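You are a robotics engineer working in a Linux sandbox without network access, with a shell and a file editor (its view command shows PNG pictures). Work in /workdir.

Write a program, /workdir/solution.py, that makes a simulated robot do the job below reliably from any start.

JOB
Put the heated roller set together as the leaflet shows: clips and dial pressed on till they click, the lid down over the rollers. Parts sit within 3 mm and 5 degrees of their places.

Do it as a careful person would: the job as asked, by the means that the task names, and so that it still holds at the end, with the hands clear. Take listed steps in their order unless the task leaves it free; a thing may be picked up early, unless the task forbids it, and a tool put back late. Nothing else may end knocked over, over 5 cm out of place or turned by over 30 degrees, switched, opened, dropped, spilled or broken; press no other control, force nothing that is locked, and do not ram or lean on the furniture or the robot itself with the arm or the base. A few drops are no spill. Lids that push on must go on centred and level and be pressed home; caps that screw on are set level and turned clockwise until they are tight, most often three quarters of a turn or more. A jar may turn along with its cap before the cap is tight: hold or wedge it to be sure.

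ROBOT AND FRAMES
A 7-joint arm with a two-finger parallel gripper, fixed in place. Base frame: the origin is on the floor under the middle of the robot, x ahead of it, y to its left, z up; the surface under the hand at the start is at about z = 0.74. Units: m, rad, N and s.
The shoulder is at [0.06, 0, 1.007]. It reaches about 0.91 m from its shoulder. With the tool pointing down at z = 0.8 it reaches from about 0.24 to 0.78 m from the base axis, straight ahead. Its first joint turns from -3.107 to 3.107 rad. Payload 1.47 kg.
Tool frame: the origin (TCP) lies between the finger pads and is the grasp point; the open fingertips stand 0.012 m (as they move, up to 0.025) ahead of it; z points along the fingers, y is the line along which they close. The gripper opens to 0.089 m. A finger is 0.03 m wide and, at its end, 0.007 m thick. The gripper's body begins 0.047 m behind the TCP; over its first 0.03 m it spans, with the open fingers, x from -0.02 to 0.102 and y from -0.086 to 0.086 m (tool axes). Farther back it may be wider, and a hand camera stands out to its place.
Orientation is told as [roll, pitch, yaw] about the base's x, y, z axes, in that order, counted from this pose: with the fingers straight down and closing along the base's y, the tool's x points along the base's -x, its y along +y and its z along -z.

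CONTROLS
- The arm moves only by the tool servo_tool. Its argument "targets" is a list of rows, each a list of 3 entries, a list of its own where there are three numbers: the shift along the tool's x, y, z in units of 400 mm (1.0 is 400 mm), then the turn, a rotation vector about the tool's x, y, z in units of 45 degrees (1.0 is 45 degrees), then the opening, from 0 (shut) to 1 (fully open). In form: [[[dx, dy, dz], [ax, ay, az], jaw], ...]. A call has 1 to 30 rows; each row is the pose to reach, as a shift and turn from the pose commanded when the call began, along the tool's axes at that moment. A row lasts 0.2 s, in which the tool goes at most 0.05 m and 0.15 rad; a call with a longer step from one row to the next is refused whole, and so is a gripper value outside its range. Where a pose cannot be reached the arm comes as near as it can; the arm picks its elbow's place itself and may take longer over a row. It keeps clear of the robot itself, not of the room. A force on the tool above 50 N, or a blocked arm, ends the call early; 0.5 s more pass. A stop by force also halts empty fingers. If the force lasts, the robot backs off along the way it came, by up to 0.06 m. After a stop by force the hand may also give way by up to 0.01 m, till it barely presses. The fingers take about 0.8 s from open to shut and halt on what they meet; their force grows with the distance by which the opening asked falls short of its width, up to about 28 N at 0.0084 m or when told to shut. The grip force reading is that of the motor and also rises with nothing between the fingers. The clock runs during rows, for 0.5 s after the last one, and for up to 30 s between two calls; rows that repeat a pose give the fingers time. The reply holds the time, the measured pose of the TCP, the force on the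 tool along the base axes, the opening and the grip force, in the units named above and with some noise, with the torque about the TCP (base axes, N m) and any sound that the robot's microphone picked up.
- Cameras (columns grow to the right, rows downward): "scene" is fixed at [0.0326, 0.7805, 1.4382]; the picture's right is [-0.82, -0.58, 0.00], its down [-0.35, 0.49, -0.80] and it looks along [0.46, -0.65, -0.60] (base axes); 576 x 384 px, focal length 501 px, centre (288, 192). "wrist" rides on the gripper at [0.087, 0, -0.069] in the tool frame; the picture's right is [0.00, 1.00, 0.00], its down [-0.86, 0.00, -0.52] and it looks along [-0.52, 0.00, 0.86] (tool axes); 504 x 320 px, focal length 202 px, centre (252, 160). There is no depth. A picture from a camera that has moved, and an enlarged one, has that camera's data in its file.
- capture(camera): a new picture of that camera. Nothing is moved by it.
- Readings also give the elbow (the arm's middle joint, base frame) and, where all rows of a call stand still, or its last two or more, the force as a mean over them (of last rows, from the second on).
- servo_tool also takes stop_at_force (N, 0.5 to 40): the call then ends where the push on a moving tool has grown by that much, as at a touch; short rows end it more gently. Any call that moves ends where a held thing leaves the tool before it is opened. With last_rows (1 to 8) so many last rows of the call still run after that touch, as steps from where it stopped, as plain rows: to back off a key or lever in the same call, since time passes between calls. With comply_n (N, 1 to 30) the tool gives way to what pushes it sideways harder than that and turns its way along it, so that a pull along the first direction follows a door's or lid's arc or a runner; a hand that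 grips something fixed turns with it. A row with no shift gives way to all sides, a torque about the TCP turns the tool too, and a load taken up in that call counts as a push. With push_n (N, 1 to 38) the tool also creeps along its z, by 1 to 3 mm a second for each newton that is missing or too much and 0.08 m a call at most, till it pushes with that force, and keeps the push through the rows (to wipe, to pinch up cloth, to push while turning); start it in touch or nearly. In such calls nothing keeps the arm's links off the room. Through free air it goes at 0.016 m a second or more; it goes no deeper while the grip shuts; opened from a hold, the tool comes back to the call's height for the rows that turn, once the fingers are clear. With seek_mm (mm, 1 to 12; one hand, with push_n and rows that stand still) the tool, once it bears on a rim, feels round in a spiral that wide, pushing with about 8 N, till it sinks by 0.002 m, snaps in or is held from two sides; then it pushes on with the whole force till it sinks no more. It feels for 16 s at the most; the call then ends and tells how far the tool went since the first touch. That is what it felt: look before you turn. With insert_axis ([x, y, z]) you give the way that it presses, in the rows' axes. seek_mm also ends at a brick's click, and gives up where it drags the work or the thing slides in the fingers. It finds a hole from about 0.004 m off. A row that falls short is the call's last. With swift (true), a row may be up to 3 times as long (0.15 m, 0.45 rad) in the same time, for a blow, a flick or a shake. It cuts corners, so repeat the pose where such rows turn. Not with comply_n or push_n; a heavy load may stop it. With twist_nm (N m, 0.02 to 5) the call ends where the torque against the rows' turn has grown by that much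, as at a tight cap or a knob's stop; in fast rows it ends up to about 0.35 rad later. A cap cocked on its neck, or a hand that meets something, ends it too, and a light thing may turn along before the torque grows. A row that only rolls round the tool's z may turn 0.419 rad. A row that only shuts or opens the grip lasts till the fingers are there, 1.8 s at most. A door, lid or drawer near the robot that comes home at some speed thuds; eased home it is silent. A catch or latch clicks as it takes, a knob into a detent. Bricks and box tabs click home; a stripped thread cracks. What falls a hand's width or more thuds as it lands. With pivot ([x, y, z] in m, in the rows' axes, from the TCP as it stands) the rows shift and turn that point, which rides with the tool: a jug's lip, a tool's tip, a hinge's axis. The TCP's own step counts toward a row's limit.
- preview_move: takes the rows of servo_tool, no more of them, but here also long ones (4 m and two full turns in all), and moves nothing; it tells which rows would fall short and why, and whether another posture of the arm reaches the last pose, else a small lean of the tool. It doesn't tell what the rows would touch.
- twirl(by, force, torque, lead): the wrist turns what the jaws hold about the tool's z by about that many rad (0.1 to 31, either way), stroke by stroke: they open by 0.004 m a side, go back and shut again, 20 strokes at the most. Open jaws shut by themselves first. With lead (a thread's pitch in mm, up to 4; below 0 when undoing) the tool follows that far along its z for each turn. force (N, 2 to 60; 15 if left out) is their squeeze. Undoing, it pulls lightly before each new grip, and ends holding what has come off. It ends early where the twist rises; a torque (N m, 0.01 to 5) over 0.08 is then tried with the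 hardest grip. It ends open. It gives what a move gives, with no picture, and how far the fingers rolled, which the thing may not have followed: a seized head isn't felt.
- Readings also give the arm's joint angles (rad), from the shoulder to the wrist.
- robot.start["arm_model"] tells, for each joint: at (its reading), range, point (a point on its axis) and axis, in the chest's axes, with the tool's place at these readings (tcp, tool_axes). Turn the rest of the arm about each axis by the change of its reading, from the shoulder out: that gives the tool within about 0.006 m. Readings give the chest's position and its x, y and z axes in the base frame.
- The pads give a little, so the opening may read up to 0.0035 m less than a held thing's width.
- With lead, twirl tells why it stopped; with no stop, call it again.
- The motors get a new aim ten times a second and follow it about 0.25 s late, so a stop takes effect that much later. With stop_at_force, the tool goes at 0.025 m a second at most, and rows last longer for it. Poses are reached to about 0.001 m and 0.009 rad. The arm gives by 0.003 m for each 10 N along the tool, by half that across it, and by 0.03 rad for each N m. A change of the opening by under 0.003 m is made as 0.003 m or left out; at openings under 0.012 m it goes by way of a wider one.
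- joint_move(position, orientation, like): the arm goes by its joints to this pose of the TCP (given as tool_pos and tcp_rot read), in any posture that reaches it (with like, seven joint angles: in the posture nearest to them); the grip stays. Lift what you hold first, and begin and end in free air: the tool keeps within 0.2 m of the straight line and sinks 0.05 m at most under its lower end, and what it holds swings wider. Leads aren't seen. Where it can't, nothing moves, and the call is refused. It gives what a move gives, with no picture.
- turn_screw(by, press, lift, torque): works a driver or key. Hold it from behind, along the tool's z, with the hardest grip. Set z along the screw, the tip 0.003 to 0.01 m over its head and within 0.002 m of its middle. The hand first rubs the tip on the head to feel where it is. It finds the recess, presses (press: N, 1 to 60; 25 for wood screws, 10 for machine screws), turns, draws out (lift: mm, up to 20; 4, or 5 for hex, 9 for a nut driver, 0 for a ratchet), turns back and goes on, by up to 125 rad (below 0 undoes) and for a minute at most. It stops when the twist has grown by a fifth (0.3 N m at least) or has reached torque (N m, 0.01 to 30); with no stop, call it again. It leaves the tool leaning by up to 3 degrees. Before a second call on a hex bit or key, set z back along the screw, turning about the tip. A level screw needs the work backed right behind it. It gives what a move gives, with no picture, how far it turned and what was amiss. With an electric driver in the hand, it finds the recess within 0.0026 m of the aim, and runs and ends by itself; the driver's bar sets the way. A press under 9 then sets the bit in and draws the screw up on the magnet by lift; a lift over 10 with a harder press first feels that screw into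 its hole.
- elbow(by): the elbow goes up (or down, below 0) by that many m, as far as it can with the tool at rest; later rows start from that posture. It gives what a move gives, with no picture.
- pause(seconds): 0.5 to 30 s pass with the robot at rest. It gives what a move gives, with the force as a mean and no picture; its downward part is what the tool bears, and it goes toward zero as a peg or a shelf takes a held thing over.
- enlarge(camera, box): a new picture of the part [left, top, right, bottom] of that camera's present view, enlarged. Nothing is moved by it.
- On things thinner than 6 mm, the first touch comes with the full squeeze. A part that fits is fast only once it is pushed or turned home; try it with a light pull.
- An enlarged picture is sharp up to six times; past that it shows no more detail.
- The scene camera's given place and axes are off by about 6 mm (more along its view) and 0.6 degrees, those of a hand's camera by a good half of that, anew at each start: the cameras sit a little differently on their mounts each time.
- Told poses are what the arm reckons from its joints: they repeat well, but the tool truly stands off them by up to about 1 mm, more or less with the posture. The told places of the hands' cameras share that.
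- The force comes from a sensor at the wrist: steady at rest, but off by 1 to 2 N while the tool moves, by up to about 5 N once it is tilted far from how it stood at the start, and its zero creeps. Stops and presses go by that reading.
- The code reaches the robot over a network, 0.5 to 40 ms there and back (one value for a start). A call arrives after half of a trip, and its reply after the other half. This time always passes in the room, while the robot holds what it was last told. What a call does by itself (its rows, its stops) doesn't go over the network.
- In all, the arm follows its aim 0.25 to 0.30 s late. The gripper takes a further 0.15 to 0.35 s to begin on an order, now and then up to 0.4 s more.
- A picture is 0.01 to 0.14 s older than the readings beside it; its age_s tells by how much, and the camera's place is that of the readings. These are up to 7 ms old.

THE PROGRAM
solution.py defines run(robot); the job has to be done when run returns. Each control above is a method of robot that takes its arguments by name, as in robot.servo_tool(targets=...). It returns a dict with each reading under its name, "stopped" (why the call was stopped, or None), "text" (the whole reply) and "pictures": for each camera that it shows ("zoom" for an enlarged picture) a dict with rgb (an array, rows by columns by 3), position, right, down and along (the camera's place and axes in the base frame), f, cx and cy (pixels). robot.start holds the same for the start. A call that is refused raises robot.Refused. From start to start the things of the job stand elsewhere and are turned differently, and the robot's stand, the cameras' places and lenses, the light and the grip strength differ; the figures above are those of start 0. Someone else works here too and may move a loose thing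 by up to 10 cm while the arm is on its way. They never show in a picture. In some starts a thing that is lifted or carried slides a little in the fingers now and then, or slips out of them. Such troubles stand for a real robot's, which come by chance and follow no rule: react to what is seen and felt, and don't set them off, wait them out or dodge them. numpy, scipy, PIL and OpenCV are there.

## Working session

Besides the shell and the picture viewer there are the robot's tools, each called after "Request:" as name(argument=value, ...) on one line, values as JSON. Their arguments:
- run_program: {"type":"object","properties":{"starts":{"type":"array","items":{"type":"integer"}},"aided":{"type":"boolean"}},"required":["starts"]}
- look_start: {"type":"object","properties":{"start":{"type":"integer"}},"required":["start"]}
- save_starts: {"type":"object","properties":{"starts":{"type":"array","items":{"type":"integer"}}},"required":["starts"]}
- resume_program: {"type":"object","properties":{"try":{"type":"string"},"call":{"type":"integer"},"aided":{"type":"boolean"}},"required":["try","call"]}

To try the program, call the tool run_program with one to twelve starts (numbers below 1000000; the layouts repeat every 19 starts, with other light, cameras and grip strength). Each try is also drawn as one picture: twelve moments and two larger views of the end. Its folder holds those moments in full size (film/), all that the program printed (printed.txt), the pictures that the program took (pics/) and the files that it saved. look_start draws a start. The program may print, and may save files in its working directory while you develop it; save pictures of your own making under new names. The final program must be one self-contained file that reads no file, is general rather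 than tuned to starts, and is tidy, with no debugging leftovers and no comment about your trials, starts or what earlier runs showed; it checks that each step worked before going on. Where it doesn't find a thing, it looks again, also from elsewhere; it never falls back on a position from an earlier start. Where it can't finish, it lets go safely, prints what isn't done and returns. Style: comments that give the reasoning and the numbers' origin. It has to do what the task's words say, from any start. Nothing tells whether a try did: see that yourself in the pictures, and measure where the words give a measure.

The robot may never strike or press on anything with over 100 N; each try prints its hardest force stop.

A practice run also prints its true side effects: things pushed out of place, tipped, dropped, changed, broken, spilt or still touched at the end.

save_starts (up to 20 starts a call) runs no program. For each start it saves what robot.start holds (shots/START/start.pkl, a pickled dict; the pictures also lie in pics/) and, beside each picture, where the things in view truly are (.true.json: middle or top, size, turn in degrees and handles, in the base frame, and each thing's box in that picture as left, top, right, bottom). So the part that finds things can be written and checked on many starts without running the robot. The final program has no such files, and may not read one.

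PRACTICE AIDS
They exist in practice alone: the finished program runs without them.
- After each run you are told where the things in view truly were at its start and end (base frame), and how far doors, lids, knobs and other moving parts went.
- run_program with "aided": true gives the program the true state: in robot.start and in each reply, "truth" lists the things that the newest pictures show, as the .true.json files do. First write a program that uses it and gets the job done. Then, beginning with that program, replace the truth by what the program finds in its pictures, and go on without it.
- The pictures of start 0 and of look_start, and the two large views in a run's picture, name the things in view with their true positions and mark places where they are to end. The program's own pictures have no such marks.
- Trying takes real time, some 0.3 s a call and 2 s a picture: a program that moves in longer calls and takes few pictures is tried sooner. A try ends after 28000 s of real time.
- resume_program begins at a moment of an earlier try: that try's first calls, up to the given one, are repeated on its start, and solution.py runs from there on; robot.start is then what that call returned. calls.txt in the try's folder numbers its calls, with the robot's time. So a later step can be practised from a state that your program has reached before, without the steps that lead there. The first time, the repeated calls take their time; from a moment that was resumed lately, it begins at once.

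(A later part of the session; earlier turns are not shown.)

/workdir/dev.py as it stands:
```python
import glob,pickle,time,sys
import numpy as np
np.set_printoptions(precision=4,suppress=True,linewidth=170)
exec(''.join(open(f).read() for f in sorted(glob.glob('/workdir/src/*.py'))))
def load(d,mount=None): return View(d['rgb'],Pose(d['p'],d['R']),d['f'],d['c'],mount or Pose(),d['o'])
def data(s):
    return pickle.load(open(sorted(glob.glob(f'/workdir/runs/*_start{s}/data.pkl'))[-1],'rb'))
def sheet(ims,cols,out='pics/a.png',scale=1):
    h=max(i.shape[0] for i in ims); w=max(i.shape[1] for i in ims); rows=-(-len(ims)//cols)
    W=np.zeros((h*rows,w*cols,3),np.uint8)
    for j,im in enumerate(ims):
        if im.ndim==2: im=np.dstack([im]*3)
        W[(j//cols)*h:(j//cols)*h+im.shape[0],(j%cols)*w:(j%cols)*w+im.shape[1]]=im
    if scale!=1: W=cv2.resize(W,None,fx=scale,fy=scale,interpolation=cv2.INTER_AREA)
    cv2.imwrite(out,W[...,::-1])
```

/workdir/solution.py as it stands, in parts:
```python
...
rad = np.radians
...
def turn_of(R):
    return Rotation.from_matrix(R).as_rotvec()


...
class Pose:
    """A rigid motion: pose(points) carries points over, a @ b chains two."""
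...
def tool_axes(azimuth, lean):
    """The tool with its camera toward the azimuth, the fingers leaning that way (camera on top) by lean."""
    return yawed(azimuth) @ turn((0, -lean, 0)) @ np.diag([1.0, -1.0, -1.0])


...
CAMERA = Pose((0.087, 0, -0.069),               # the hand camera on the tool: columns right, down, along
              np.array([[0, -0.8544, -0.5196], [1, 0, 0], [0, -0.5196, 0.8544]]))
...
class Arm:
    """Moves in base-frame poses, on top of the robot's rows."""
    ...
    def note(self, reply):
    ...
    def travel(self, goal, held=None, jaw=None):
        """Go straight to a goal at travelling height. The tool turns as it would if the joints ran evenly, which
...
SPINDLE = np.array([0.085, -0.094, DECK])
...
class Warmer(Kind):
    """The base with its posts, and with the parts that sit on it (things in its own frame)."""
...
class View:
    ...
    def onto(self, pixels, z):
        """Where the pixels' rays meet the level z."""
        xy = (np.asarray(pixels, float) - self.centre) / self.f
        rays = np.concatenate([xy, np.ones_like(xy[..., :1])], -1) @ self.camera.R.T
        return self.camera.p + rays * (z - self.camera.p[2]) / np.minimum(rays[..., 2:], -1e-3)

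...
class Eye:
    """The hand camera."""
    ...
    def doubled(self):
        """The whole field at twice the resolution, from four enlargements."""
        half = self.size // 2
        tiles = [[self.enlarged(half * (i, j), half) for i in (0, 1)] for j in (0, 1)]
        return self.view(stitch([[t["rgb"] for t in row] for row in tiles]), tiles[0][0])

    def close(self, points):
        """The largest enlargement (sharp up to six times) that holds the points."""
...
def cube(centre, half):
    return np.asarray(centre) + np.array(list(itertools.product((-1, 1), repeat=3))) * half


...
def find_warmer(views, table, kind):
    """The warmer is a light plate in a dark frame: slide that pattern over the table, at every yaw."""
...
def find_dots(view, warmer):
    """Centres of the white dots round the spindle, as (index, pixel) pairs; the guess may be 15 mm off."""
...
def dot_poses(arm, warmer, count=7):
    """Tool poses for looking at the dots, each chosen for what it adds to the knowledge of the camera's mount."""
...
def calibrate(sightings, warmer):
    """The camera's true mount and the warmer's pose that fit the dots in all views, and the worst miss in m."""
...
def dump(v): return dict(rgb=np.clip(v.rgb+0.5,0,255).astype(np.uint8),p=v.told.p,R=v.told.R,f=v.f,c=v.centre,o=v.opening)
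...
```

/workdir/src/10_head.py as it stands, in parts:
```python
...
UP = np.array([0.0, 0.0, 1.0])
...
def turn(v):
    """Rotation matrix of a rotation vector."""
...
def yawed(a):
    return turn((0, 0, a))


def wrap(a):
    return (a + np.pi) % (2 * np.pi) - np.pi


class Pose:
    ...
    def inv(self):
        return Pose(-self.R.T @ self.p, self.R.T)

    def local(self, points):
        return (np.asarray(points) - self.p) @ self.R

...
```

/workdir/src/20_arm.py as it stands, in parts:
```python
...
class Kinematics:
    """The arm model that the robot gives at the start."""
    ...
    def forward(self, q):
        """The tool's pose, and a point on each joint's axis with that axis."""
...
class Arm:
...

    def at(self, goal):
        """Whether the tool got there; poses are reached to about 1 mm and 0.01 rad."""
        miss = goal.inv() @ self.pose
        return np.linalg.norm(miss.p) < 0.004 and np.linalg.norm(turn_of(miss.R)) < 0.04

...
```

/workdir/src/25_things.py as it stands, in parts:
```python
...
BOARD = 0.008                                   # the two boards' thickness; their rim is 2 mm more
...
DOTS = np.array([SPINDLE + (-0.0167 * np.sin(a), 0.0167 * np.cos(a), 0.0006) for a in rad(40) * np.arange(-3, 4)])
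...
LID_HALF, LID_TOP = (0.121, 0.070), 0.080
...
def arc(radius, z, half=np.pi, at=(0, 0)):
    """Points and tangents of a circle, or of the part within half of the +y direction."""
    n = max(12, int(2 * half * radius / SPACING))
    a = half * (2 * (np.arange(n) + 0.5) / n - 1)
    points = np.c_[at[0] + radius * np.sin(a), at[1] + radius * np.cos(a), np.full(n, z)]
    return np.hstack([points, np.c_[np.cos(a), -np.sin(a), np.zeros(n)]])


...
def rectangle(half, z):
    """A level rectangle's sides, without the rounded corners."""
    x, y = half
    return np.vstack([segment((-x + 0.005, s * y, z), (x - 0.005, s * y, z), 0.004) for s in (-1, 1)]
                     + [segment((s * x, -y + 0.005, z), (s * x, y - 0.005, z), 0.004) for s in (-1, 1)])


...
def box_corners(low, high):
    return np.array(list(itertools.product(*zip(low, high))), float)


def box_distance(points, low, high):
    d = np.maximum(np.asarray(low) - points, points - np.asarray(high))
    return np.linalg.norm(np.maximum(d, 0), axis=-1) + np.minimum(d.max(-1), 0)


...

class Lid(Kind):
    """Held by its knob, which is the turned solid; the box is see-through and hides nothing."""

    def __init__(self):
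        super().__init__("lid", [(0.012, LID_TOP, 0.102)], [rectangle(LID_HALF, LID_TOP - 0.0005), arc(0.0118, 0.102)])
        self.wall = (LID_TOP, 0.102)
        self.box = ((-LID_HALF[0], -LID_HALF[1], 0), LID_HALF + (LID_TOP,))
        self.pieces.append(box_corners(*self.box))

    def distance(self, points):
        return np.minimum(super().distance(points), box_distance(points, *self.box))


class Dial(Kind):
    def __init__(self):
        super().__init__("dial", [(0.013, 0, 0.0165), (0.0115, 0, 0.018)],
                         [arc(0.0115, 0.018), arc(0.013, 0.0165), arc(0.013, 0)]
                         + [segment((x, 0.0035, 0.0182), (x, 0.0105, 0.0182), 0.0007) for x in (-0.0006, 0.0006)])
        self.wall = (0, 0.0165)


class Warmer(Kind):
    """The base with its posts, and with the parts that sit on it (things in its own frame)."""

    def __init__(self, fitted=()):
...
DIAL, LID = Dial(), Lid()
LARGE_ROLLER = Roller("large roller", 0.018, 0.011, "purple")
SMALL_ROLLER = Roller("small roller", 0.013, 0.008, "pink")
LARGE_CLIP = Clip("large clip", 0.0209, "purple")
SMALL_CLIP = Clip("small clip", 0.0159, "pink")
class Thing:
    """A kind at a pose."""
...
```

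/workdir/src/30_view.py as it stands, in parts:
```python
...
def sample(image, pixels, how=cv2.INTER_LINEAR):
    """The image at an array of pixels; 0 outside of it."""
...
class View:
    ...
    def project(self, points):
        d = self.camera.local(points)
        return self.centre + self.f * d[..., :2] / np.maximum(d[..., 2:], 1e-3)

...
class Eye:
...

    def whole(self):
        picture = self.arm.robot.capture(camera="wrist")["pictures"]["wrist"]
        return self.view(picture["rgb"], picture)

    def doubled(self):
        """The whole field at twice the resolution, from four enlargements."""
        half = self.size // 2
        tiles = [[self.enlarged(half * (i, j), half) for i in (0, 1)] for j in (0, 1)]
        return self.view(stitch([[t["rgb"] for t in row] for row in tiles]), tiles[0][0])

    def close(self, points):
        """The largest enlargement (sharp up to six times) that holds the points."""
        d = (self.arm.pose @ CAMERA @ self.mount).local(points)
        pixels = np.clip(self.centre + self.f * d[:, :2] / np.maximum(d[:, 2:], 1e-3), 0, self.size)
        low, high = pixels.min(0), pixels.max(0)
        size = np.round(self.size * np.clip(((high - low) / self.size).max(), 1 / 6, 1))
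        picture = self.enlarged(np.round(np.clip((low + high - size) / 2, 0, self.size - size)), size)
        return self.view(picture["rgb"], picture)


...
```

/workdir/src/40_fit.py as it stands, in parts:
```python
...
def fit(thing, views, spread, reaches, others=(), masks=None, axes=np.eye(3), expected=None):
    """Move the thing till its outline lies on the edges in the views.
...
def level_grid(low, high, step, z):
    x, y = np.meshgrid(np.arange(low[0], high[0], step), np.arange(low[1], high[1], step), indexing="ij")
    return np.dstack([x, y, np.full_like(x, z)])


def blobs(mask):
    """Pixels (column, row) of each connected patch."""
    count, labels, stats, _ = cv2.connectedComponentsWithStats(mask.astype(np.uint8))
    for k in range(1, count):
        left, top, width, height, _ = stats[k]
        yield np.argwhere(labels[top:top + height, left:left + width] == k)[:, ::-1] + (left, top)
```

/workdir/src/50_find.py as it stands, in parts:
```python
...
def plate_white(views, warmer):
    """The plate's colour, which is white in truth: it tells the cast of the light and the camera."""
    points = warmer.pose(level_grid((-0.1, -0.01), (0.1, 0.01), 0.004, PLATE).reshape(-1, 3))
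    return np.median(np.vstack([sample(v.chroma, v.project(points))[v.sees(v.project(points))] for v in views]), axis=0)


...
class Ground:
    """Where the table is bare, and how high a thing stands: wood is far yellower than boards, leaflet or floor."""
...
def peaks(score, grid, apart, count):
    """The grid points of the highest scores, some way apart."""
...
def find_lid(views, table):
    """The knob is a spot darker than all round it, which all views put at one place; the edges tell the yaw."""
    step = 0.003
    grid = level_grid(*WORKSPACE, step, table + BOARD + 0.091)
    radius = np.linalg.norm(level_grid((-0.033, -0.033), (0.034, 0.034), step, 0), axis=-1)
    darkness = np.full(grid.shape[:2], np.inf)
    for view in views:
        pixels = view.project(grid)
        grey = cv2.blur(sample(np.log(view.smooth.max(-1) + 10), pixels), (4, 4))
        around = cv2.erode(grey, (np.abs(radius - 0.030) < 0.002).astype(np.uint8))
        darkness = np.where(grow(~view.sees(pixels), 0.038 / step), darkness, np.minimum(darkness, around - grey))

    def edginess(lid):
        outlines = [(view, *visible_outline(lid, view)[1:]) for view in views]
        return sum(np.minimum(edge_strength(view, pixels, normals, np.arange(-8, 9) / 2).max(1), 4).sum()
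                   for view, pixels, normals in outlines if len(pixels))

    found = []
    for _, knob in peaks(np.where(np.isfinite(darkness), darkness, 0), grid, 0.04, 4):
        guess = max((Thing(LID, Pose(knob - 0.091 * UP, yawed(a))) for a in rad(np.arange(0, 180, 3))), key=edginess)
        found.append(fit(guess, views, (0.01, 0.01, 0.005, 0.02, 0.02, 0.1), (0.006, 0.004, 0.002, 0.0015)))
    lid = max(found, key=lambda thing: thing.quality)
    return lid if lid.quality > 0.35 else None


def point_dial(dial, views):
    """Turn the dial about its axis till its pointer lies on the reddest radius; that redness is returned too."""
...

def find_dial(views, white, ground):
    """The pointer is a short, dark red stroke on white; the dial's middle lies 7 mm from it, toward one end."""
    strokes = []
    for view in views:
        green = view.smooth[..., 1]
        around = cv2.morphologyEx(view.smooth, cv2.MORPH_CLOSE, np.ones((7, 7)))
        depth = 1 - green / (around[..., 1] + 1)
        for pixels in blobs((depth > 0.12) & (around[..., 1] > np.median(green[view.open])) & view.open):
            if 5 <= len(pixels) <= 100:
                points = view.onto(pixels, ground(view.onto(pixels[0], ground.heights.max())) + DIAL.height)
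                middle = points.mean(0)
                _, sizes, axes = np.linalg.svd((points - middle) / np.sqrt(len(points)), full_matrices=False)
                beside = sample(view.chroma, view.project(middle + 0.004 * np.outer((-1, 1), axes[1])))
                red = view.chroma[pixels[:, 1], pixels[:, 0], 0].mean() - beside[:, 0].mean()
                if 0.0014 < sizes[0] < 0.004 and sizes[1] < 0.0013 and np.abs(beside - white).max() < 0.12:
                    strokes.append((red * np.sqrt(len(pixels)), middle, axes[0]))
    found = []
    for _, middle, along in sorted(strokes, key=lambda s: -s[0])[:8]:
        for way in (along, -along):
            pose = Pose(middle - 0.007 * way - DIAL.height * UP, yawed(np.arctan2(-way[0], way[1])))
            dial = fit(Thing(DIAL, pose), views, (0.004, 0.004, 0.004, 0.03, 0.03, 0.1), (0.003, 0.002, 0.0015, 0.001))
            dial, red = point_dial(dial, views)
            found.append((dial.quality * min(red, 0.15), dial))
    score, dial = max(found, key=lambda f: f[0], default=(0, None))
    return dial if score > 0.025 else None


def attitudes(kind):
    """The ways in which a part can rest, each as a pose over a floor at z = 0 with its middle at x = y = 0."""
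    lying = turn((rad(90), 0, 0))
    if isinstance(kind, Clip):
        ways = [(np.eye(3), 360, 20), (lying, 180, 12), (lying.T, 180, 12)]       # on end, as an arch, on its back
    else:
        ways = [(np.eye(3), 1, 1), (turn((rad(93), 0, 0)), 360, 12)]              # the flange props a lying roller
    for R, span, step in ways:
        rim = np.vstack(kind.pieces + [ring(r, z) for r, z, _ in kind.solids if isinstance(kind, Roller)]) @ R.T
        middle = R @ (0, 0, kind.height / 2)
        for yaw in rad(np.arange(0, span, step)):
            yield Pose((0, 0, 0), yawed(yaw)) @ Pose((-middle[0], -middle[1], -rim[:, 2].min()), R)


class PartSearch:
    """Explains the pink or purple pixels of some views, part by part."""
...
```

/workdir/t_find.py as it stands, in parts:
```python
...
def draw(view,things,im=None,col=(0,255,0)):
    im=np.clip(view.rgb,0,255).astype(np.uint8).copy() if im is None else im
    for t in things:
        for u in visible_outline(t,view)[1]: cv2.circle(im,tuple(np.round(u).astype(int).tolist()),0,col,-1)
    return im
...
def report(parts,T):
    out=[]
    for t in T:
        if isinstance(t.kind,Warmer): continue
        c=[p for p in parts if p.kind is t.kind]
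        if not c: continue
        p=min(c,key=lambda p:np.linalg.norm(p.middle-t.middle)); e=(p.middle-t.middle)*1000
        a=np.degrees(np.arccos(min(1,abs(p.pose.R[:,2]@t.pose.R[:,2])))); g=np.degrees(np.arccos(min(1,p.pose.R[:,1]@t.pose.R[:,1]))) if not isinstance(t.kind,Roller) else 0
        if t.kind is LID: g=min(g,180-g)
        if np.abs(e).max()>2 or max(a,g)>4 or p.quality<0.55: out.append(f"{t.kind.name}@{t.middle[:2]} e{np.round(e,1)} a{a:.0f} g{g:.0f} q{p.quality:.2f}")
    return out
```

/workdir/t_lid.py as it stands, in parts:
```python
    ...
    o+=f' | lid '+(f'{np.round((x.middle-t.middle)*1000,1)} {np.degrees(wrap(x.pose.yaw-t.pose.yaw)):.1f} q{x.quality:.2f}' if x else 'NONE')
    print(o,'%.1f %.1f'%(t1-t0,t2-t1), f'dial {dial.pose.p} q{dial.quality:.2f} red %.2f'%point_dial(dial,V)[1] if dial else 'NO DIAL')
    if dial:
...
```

```bash
cd /workdir; cat > exp2.py <<'E'

def run(robot):
    arm=Arm(robot); eye=Eye(arm); V=[]
    for x,y,lean in ((0.68,0,25),(0.46,0,30)):
        R=tool_axes(0,rad(lean))
        arm.travel(Pose(np.array([x,y,1.14])-R@CAMERA.p,R),jaw=0.014); V.append(eye.doubled())
    w=find_warmer(V,0.74,Warmer()); A=[];B=[];Q=[]
    for T in dot_poses(arm,w,10):
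        arm.travel(T); p0=arm.pose
        a=eye.close(cube(w.pose(SPINDLE),(0.03,0.03,0))); arm.note(robot.pause(seconds=1)); b=eye.close(cube(w.pose(SPINDLE),(0.03,0.03,0)))
        A.append((a,find_dots(a,w))); B.append((b,find_dots(b,w))); Q.append(arm.q)
        print(np.round((arm.pose.p-p0.p)*1000,2),np.round(turn_of(arm.pose.R@p0.R.T)*1000,1),np.round(1000*(a.onto(A[-1][1][-1][1],.7786)-b.onto(B[-1][1][-1][1],.7786))[:2],2))
    print(calibrate(A,w)[2],calibrate(B,w)[2])
    import pickle; pickle.dump(([(v.told.p,v.told.R,v.f,v.centre,p) for v,p in B],Q,w.pose.p,w.pose.R,{k:v for k,v in robot.start.items() if k!='pictures'}),open('d.pkl','wb'))
E
cat src/*.py exp2.py > solution.py
```

```text
(no output)
```

Request:
run_program(starts=[33])

```text
start 33: the program ran to its end; ended at 78 s after 57 calls; force stops 0; side effects: none; picture: runs/011_start33/film.png
truly, at the start (base frame, m): roller warmer middle [0.671, -0.044, 0.786], turned -90.0 degrees; large roller middle [0.565, 0.34, 0.778], turned -90.0 degrees; large roller middle [0.556, 0.17, 0.778], turned 173.0 degrees; large roller middle [0.635, 0.245, 0.778], turned -90.0 degrees; small roller middle [0.428, 0.284, 0.77], turned -45.0 degrees; small roller middle [0.531, 0.072, 0.77], turned 132.0 degrees; small roller middle [0.634, 0.338, 0.778], turned 149.0 degrees; small roller middle [0.633, 0.173, 0.778], turned -90.0 degrees; warmer lid middle [0.75, 0.245, 0.799], turned -90.0 degrees; large roller clip middle [0.515, -0.3, 0.757], turned -56.0 degrees; large roller clip middle [0.603, -0.335, 0.765], turned 48.0 degrees; large roller clip middle [0.716, -0.293, 0.765], turned 112.0 degrees; small roller clip middle [0.51, -0.408, 0.753], turned -29.0 degrees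; small roller clip middle [0.66, -0.293, 0.761], turned 112.0 degrees; small roller clip middle [0.688, -0.464, 0.761], turned 98.0 degrees; small roller clip middle [0.673, -0.368, 0.761], turned 77.0 degrees
truly, at the end (base frame, m): roller warmer middle [0.671, -0.044, 0.786], turned -90.0 degrees; large roller middle [0.565, 0.34, 0.778], turned -90.0 degrees; large roller middle [0.556, 0.17, 0.778], turned 173.0 degrees; large roller middle [0.635, 0.245, 0.778], turned -90.0 degrees; small roller middle [0.428, 0.284, 0.77], turned -45.0 degrees; small roller middle [0.531, 0.072, 0.77], turned 132.0 degrees; small roller middle [0.634, 0.338, 0.778], turned 149.0 degrees; small roller middle [0.633, 0.173, 0.778], turned -90.0 degrees; warmer lid middle [0.75, 0.245, 0.799], turned -90.0 degrees; large roller clip middle [0.515, -0.3, 0.757], turned -56.0 degrees; large roller clip middle [0.603, -0.335, 0.765], turned 48.0 degrees; large roller clip middle [0.716, -0.293, 0.765], turned 112.0 degrees; small roller clip middle [0.51, -0.408, 0.753], turned -29.0 degrees; small roller clip middle [0.66, -0.293, 0.761], turned 112.0 degrees; small roller clip middle [0.688, -0.464, 0.761], turned 98.0 degrees; small roller clip middle [0.673, -0.368, 0.761], turned 77.0 degrees
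[0.  0.3 0. ] [0. 0. 0.] [-0.06  0.03]
[-0.1  0.1 -0.1] [-0.  0.  2.] [ 0.24 -0.25]
[0.4 0.4 0. ] [-1.2  1.6  2. ] [0.16 0.26]
[0.3 0.3 0. ] [0. 0. 0.] [-3.03  2.08]
[-0.3 -0.3 -0.2] [-0.  0.  2.] [0.58 0.2 ]
[ 0.4  0.6 -0.4] [-0.  0.  1.] [ 0.28 -0.02]
[ 0.2  0.  -0.2] [0. 1. 0.] [-0.37  0.  ]
[-0.2 -0.1  0.2] [0. 0. 0.] [-0.28  0.26]
[-0.2 -0.2 -0.1] [-1.6  1.1 -0. ] [0.07 0.52]
[ 0.   0.3 -0.2] [ 1.5 -1.3  2. ] [-0.55 -0.16]
0.003652027132914982 0.0006500727504958611
```

```bash
cd /workdir; cat > t_x.py <<'E'
exec(open('t_find.py').read())
B,Q,wp,wR,st=pickle.load(open('runs/011_start33/d.pkl','rb')); kin=Kinematics(st); w=Pose(wp,wR)
def misses(x):
    mount,pose=Pose(x[:3], turn(x[3:6])), Pose(w.p + x[6:9], yawed(w.yaw + x[9]))
    for (p,R,f,c,pairs),q in zip(B,Q):
        err=kin.forward(q+x[11:])[0]@kin.forward(q)[0].inv()
        dd=(err@Pose(p,R)@mount).local(pose(DOTS[[k for k,_ in pairs]]))
        u=(np.array([p for _,p in pairs])-c)/f*(1+x[10])
        yield dd[:,:2]-u*dd[:,2:]
for pf,pq in ((1e-7,1e-7),(0.05,1e-7),(1e-7,0.002)):
    r=least_squares(lambda x:np.concatenate([np.r_[m.mean(0)/.0002,(m-m.mean(0)).ravel()/.00015] for m in misses(x)]+[x[:3]/.004,x[3:6]/.007,[x[10]/pf],x[11:]/pq]),np.zeros(18),x_scale=.001)
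    M=list(misses(r.x)); print('rms %.2f'%(1000*np.sqrt(np.mean([m.mean(0)**2 for m in M]))),np.round(r.x*1000,1), w.p+r.x[6:9])
E
python3 t_x.py
```

```text
rms 0.29 [-1.1  2.6 -2.6  0.3  3.1  1.8 -2.1  0.3  4.3 -0.  -0.  -0.  -0.   0.   0.   0.  -0.   0. ] [ 0.6916 -0.0449  0.7421]
rms 0.28 [-1.1  2.6 -3.   0.5  3.1  1.8 -2.1  0.3  4.2 -0.1 -2.1 -0.  -0.   0.   0.   0.  -0.  -0. ] [ 0.6916 -0.045   0.7421]
rms 0.12 [-0.4  2.2 -2.   1.   1.4  0.9 -2.3  1.4  2.8  0.9  0.   0.  -1.3  1.5  2.7  0.8 -1.6 -0. ] [ 0.6915 -0.0439  0.7406]
```

```bash
cd /workdir; python3 - <<'E'
s=open('src/20_arm.py').read()
s=s.replace('''    def at(self, goal):''','''    def settle(self):
        """A call returns while the tool still creeps, and a picture is older than its readings: wait for rest."""
        for _ in range(4):
            before = self.pose
            self.note(self.robot.pause(seconds=0.5))
            if np.linalg.norm(self.pose.p - before.p) < 0.0007:
                break

    def at(self, goal):''')
open('src/20_arm.py','w').write(s)
s=open('src/30_view.py').read()
a=s.index('    def whole(self)'); b=s.index('    def doubled')
s=s[:a]+s[b:]
s=s.replace("        half = self.size // 2\n","        self.arm.settle()\n        half = self.size // 2\n").replace("        d = (self.arm.pose @ CAMERA","        self.arm.settle()\n        d = (self.arm.pose @ CAMERA")
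open('src/30_view.py','w').write(s)
E
cat > t_all.py <<'E'
exec(open('t_find.py').read())
cal=pickle.load(open('cal.pkl','rb')); ims=[]
what=sys.argv[1]
for s in list(map(int,sys.argv[2:])) or range(29,39):
    d=data(s); c=cal[s]; V=[load(v,Pose(c[0],c[1])) for v in d['survey']]; T=[x for x in map(truth_thing,d['truth']) if x]
    w=Thing(Warmer(),Pose(c[2],c[3])); white=plate_white(V,w); g=Ground(V,white,c[2][2])
    x=find_lid(V,c[2][2]); t=[t for t in T if t.kind is LID][0]
    o=f'{s} lid '+(f'{np.round((x.middle-t.middle)*1000,1)} {np.degrees(wrap(2*(x.pose.yaw-t.pose.yaw))/2):.1f} q{x.quality:.2f}' if x else 'NONE')
    if 'd' in what:
        dial=find_dial(V,white,g); o+=f' dial {dial.pose.p} q{dial.quality:.2f} red %.2f'%point_dial(dial,V)[1] if dial else ' NO DIAL'
        o+=str([t.pose.p for t in T if t.kind is DIAL])
    print(o)
    if 'p' in what:
        parts=[];rest=[]; t0=time.time()
        for col,kinds in (('pink',(SMALL_CLIP,SMALL_ROLLER)),('purple',(LARGE_CLIP,LARGE_ROLLER))):
            p,r=PartSearch(V,white,col,[t]+parts,g).run(kinds); parts+=p; rest.append(r)
        print('   ',[sum(p.kind is k for p in parts) for k in (LARGE_ROLLER,SMALL_ROLLER,LARGE_CLIP,SMALL_CLIP)],'rest',[len(r) for r in rest],'%.1fs'%(time.time()-t0),'minq %.2f'%min(p.quality for p in parts))
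        for l in report(parts,T): print('      ',l)
        for p in parts:
            if min(np.linalg.norm(p.middle-t.middle) for t in T if t.kind is p.kind)>0.01: print('      FALSE',p.kind.name,p.middle,'%.2f'%p.quality)
        I=[draw(v,parts) for v in V]
        for im,v in zip(I,V):
            im[~v.open]//=2; im[~v.open,2]+=60
            for u in v.project(np.vstack(rest)): cv2.circle(im,tuple(np.round(u).astype(int).tolist()),0,(0,255,255),-1)
        sheet(I,2,f'pics/f{s}.png',1)
E
sed -i 's/np.abs(e).max()>2 or max(a,g)>4 or p.quality<0.55/np.abs(e).max()>3.5 or max(a,g)>6 or p.quality<0.5/' t_find.py; python3 t_all.py dp
```

```text
29 lid [ 0.   3.6 -1.8] 0.2 q0.60 dial [ 0.7425 -0.3076  0.7486] q0.65 red 0.13[]
    [3, 4, 3, 4] rest [5659, 0] 8.3s minq 0.65
30 lid [-0.9 11.8 -0. ] 0.2 q0.52 dial [ 0.6058 -0.2989  0.7479] q0.65 red 0.11[]
    [3, 4, 3, 4] rest [5292, 10] 9.4s minq 0.71
31 lid [-1.2  7.6  0.4] -0.5 q0.56 dial [ 0.9072 -0.0659  0.7494] q0.21 red 0.25[]
    [3, 4, 3, 4] rest [5443, 0] 8.3s minq 0.49
       small clip@[ 0.734 -0.355] e[-0.1 -0.1  0.1] a2 g1 q0.49
32 lid [ 0.6  8.  -0.6] -0.3 q0.63 dial [ 0.9122 -0.0392  0.7489] q0.26 red 0.21[]
    [3, 4, 3, 4] rest [5432, 0] 9.1s minq 0.72
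33 lid [-1.6  1.2 -1.6] -0.1 q0.55 dial [0.9054 0.0713 0.7498] q0.35 red 0.32[]
    [3, 4, 3, 4] rest [5808, 0] 8.6s minq 0.44
       large roller@[0.635 0.245] e[-0.7 -2.4  1.8] a1 g0 q0.45
       small roller@[0.634 0.338] e[-1.4 -1.9  1.6] a2 g0 q0.47
       large clip@[ 0.515 -0.3  ] e[-2.2 -0.5  2.7] a0 g0 q0.44
34 lid [-1.2 10.7 -0.4] -0.0 q0.48 dial [ 0.6763 -0.2067  0.7469] q0.61 red 0.11[]
    [3, 4, 3, 4] rest [5373, 0] 9.1s minq 0.71
35 lid [ 0.7  4.7 -0.5] 0.2 q0.62 dial [0.9106 0.062  0.7481] q0.39 red 0.26[]
    [3, 4, 3, 4] rest [5713, 0] 10.1s minq 0.71
36 lid [-0.6  4.2 -1.9] 0.1 q0.55 dial [ 0.6931 -0.5322  0.747 ] q0.68 red 0.12[]
    [3, 4, 3, 4] rest [3357, 16] 10.6s minq 0.70
37 lid [-0.4  0.1 -0.6] -0.2 q0.63 dial [ 0.725  -0.2509  0.7479] q0.58 red 0.11[]
    [3, 4, 3, 4] rest [5482, 0] 8.8s minq 0.76
38 lid [-0.5  0.8 -1.5] -0.0 q0.62 dial [ 0.6684 -0.2926  0.7481] q0.64 red 0.11[]
    [3, 4, 3, 4] rest [5320, 0] 9.3s minq 0.65
```

```bash
cd /workdir; cat > t_x.py <<'E'
exec(open('t_find.py').read())
cal=pickle.load(open('cal.pkl','rb')); ims=[]
for s in (30,34,32):
    d=data(s); c=cal[s]; V=[load(v,Pose(c[0],c[1])) for v in d['survey']]; T=[x for x in map(truth_thing,d['truth']) if x]
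    t=[t for t in T if t.kind is LID][0]; g=level_grid((-0.09,-0.15),(0.09,0.15),0.0005,LID_TOP)[...,[1,0,2]]
    for v in V[1:3]:
        im=np.clip(sample(v.rgb,v.project(t.pose(g)))*1.5,0,255).astype(np.uint8)
        for x in (-.121,.121): im[::6,int(round((x+.15)/.0005))]=(0,255,0)
        for y in (-.07,.07): im[int(round((y+.09)/.0005)),::6]=(0,255,0)
        ims.append(im)
sheet(ims,2)
E
python3 t_x.py; python3 -c "
import pickle;d=pickle.load(open('/workdir/runs/010_start30/data.pkl','rb'));print([t for t in d['truth'] if 'lid' in t['name'] or 'dial' in t['name']][:2])"
```

```text
[{'name': 'warmer lid', 'centre': [0.7, 0.395, 0.799], 'size': [0.242, 0.14, 0.102], 'yaw': -90.0, 'tilt': 0, 'foot_top_z': [0.748, 0.85]}]
```

View /workdir/pics/a.png

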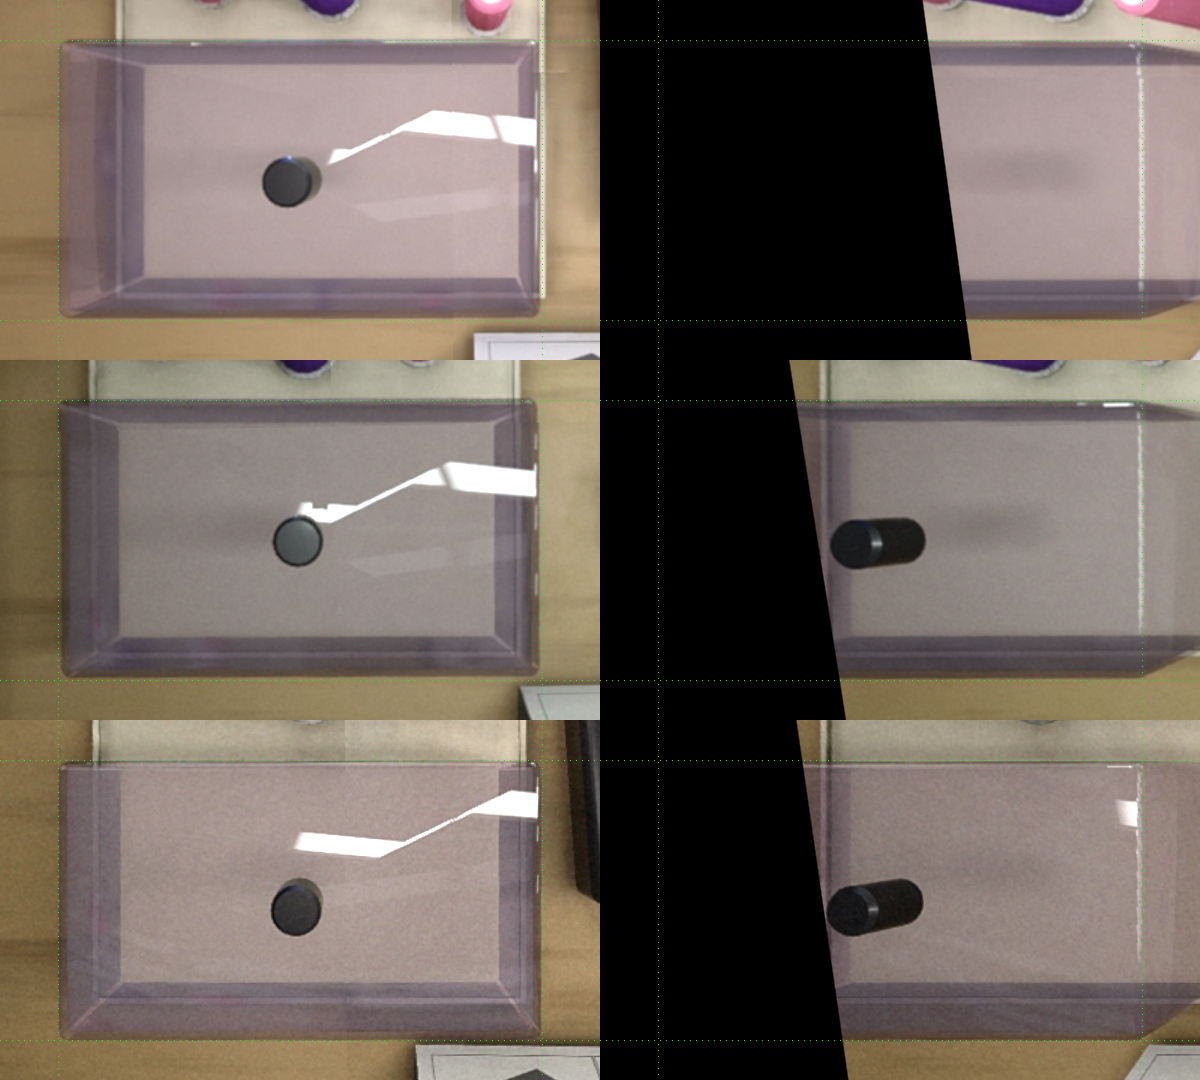

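```bash
cd /workdir; python3 - <<'E'
s=open('src/25_things.py').read()
a=s.index('class Lid(Kind)'); b=s.index('class Dial(Kind)')
s=s[:a]+'''class Lid(Kind):
    """Held by its knob, which is the turned solid; the box is see-through and hides nothing."""

    def __init__(self):
        rounded_top = rectangle((0.1208, 0.0698), 0.0765)       # where the rounded edge shows from most sides
        super().__init__("lid", [(0.012, LID_TOP, 0.102)], [rounded_top, arc(0.0118, 0.102)])
        self.wall = (LID_TOP, 0.102)
        self.box = ((-LID_HALF[0], -LID_HALF[1], 0), LID_HALF + (LID_TOP,))
        self.pieces.append(box_corners(*self.box))
        self.feet = rectangle((0.118, 0.0673), 0), rectangle(LID_HALF, 0)

    def outline(self, eye):
        """Of each wall's foot, the edge on the eye's side shows."""
        rows = [super().outline(eye)]
        for foot, side in zip(self.feet, (-1, 1)):
            outward = np.sign(foot[:, :2]) * (1 - np.abs(foot[:, 3:5]))
            rows.append(foot[side * ((eye[:2] - foot[:, :2]) * outward).sum(1) > 0.01])
        return np.vstack(rows)

    def distance(self, points):
        return np.minimum(super().distance(points), box_distance(points, *self.box))


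'''+s[b:]
open('src/25_things.py','w').write(s)
s=open('src/50_find.py').read()
s=s.replace("peaks(np.where(np.isfinite(darkness), darkness, 0), grid, 0.04, 4)","peaks(darkness, grid, 0.04, 4)")
s=s.replace('''
    def edginess''','''    darkness = cv2.GaussianBlur(np.where(np.isfinite(darkness), np.maximum(darkness, 0), 0), (0, 0), 0.006 / step)

    def edginess''').replace("(0.006, 0.004, 0.002, 0.0015)))","(0.012, 0.008, 0.004, 0.002, 0.0015)))")
s=s.replace("strokes.append((red * np.sqrt(len(pixels)), middle, axes[0]))","strokes.append((red, middle, axes[0]))").replace("key=lambda s: -s[0])[:8]","key=lambda s: -s[0])[:25]")
s=s.replace('''            found.append((dial.quality * min(red, 0.15), dial))
    score, dial = max(found, key=lambda f: f[0], default=(0, None))
    return dial if score > 0.025 else None''','''            if red > 0.05 and dial.quality > 0.42:
                found.append(dial)
    return max(found, key=lambda dial: dial.quality, default=None)''')
open('src/50_find.py','w').write(s)
E
time python3 t_all.py d
```

```text
29 lid [ 0.5 -0.3  0.4] -0.1 q0.70 dial [ 0.7425 -0.3076  0.7486] q0.65 red 0.13[]
30 lid [-0.8  0.7  2.4] 0.1 q0.69 dial [ 0.6058 -0.2989  0.7479] q0.68 red 0.11[]
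31 lid [-1.5  0.3  3.1] 0.0 q0.66 NO DIAL[]
32 lid [0.9 0.7 1.8] -0.1 q0.74 dial [ 0.7074 -0.1448  0.7485] q0.70 red 0.15[]
33 lid [-1.6 -1.4  1.8] -0.1 q0.51 dial [ 0.7466 -0.4717  0.7436] q0.44 red 0.10[]
34 lid [-0.8  0.4  0.5] -0.2 q0.73 dial [ 0.6763 -0.2067  0.7469] q0.61 red 0.11[]
35 lid [ 1.2 -1.   1.3] 0.3 q0.69 dial [ 0.7425 -0.3842  0.7404] q0.44 red 0.07[]
36 lid [-0.9  0.6  0.7] -0.1 q0.67 dial [ 0.6932 -0.5321  0.7469] q0.72 red 0.13[]
37 lid [ 0.3 -0.3  1.5] -0.0 q0.69 dial [ 0.725  -0.2509  0.7479] q0.58 red 0.11[]
38 lid [-0.   0.   1.2] -0.1 q0.78 dial [ 0.6686 -0.2929  0.7479] q0.67 red 0.11[]
real	0m29.084s
user	0m29.091s
sys	0m0.232s
```

```bash
cd /workdir; cat > t_x.py <<'E'
exec(open('t_find.py').read())
cal=pickle.load(open('cal.pkl','rb')); ims=[]
for s,p in ((31,(0.736,-0.15)),(35,(0.7425,-0.384)),(33,(0.7466,-0.4717))):
    d=data(s); c=cal[s]; V=[load(v,Pose(c[0],c[1])) for v in d['survey']]
    g=level_grid(np.array(p)-0.03,np.array(p)+0.03,0.0003,0.766)
    for v in V[2:]: ims.append(np.clip(sample(v.rgb,v.project(g)),0,255).astype(np.uint8)[:200,:200])
sheet(ims,4)
E
python3 t_x.py
```

```text
(no output)
```

View /workdir/pics/a.png

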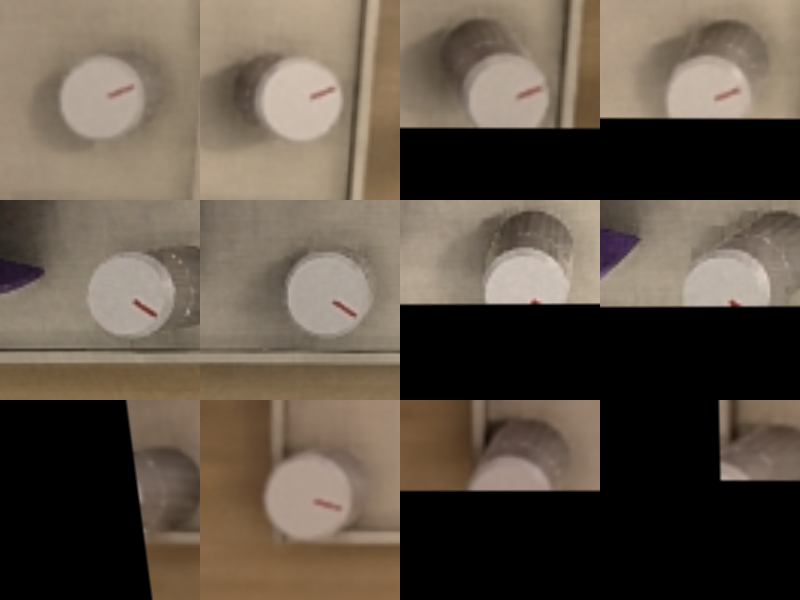

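```bash
cd /workdir; python3 - <<'E'
s=open('src/50_find.py').read()
a=s.index('def find_dial'); b=s.index('def attitudes')
s=s[:a]+'''def find_dial(views, white, table):
    """The pointer is a short, dark red stroke on white; the dial's middle lies 7 mm from it, toward one end."""
    guesses = []
    for view in views:
        green = view.smooth[..., 1]
        around = cv2.morphologyEx(green, cv2.MORPH_CLOSE, np.ones((7, 7)))
        strokes = blobs((green < 0.88 * around) & (around > np.median(green[view.open])) & view.open)
        for pixels, floor in itertools.product([p for p in strokes if 5 <= len(p) <= 100], (table, table + BOARD)):
            points = view.onto(pixels, floor + DIAL.height)
            middle = points.mean(0)
            _, sizes, axes = np.linalg.svd((points - middle) / np.sqrt(len(points)), full_matrices=False)
            beside = sample(view.chroma, view.project(middle + 0.004 * np.outer((-1, 1), axes[1])))
            red = view.chroma[pixels[:, 1], pixels[:, 0], 0].mean() - beside[:, 0].mean()
            if 0.0014 < sizes[0] < 0.004 and sizes[1] < 0.0013 and np.abs(beside - white).max() < 0.12 and red > 0.05:
                guesses += [Thing(DIAL, Pose(middle - 0.007 * way - DIAL.height * UP, yawed(np.arctan2(-way[0], way[1]))))
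                            for way in (axes[0], -axes[0])]
    found = [point_dial(fit(guess, views, (0.004, 0.004, 0.003, 0.05, 0.05, 0.1), (0.003, 0.002, 0.0015, 0.001)), views)
             for guess in guesses]
    return max((dial for dial, red in found if red > 0.05 and dial.quality > 0.42), key=lambda d: d.quality, default=None)


'''+s[b:]
open('src/50_find.py','w').write(s)
E
sed -i 's/find_dial(V,white,g)/find_dial(V,white,c[2][2])/' t_all.py; time python3 t_all.py d | cut -d' ' -f1,7-
```

```text
29 0.4] -0.1 q0.70 dial [ 0.7425 -0.3076  0.7486] q0.67 red 0.13[]
30 2.4] 0.1 q0.69 dial [ 0.6058 -0.2989  0.748 ] q0.66 red 0.11[]
31 3.1] 0.0 q0.66 dial [ 0.7356 -0.1488  0.7497] q0.53 red 0.12[]
32 q0.74 dial [ 0.7074 -0.1449  0.7485] q0.71 red 0.15[]
33 -0.1 q0.51 dial [ 0.7458 -0.4689  0.7509] q0.61 red 0.15[]
34 0.5] -0.2 q0.73 dial [ 0.6764 -0.2068  0.7467] q0.60 red 0.11[]
35  1.3] 0.3 q0.69 dial [ 0.7412 -0.3768  0.7476] q0.66 red 0.23[]
36 0.7] -0.1 q0.67 dial [ 0.6933 -0.5321  0.7469] q0.72 red 0.13[]
37 1.5] -0.0 q0.69 dial [ 0.725  -0.2508  0.7479] q0.59 red 0.11[]
38   1.2] -0.1 q0.78 dial [ 0.6685 -0.2928  0.748 ] q0.67 red 0.11[]
real	0m27.042s
user	0m27.054s
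sys	0m0.236s
```

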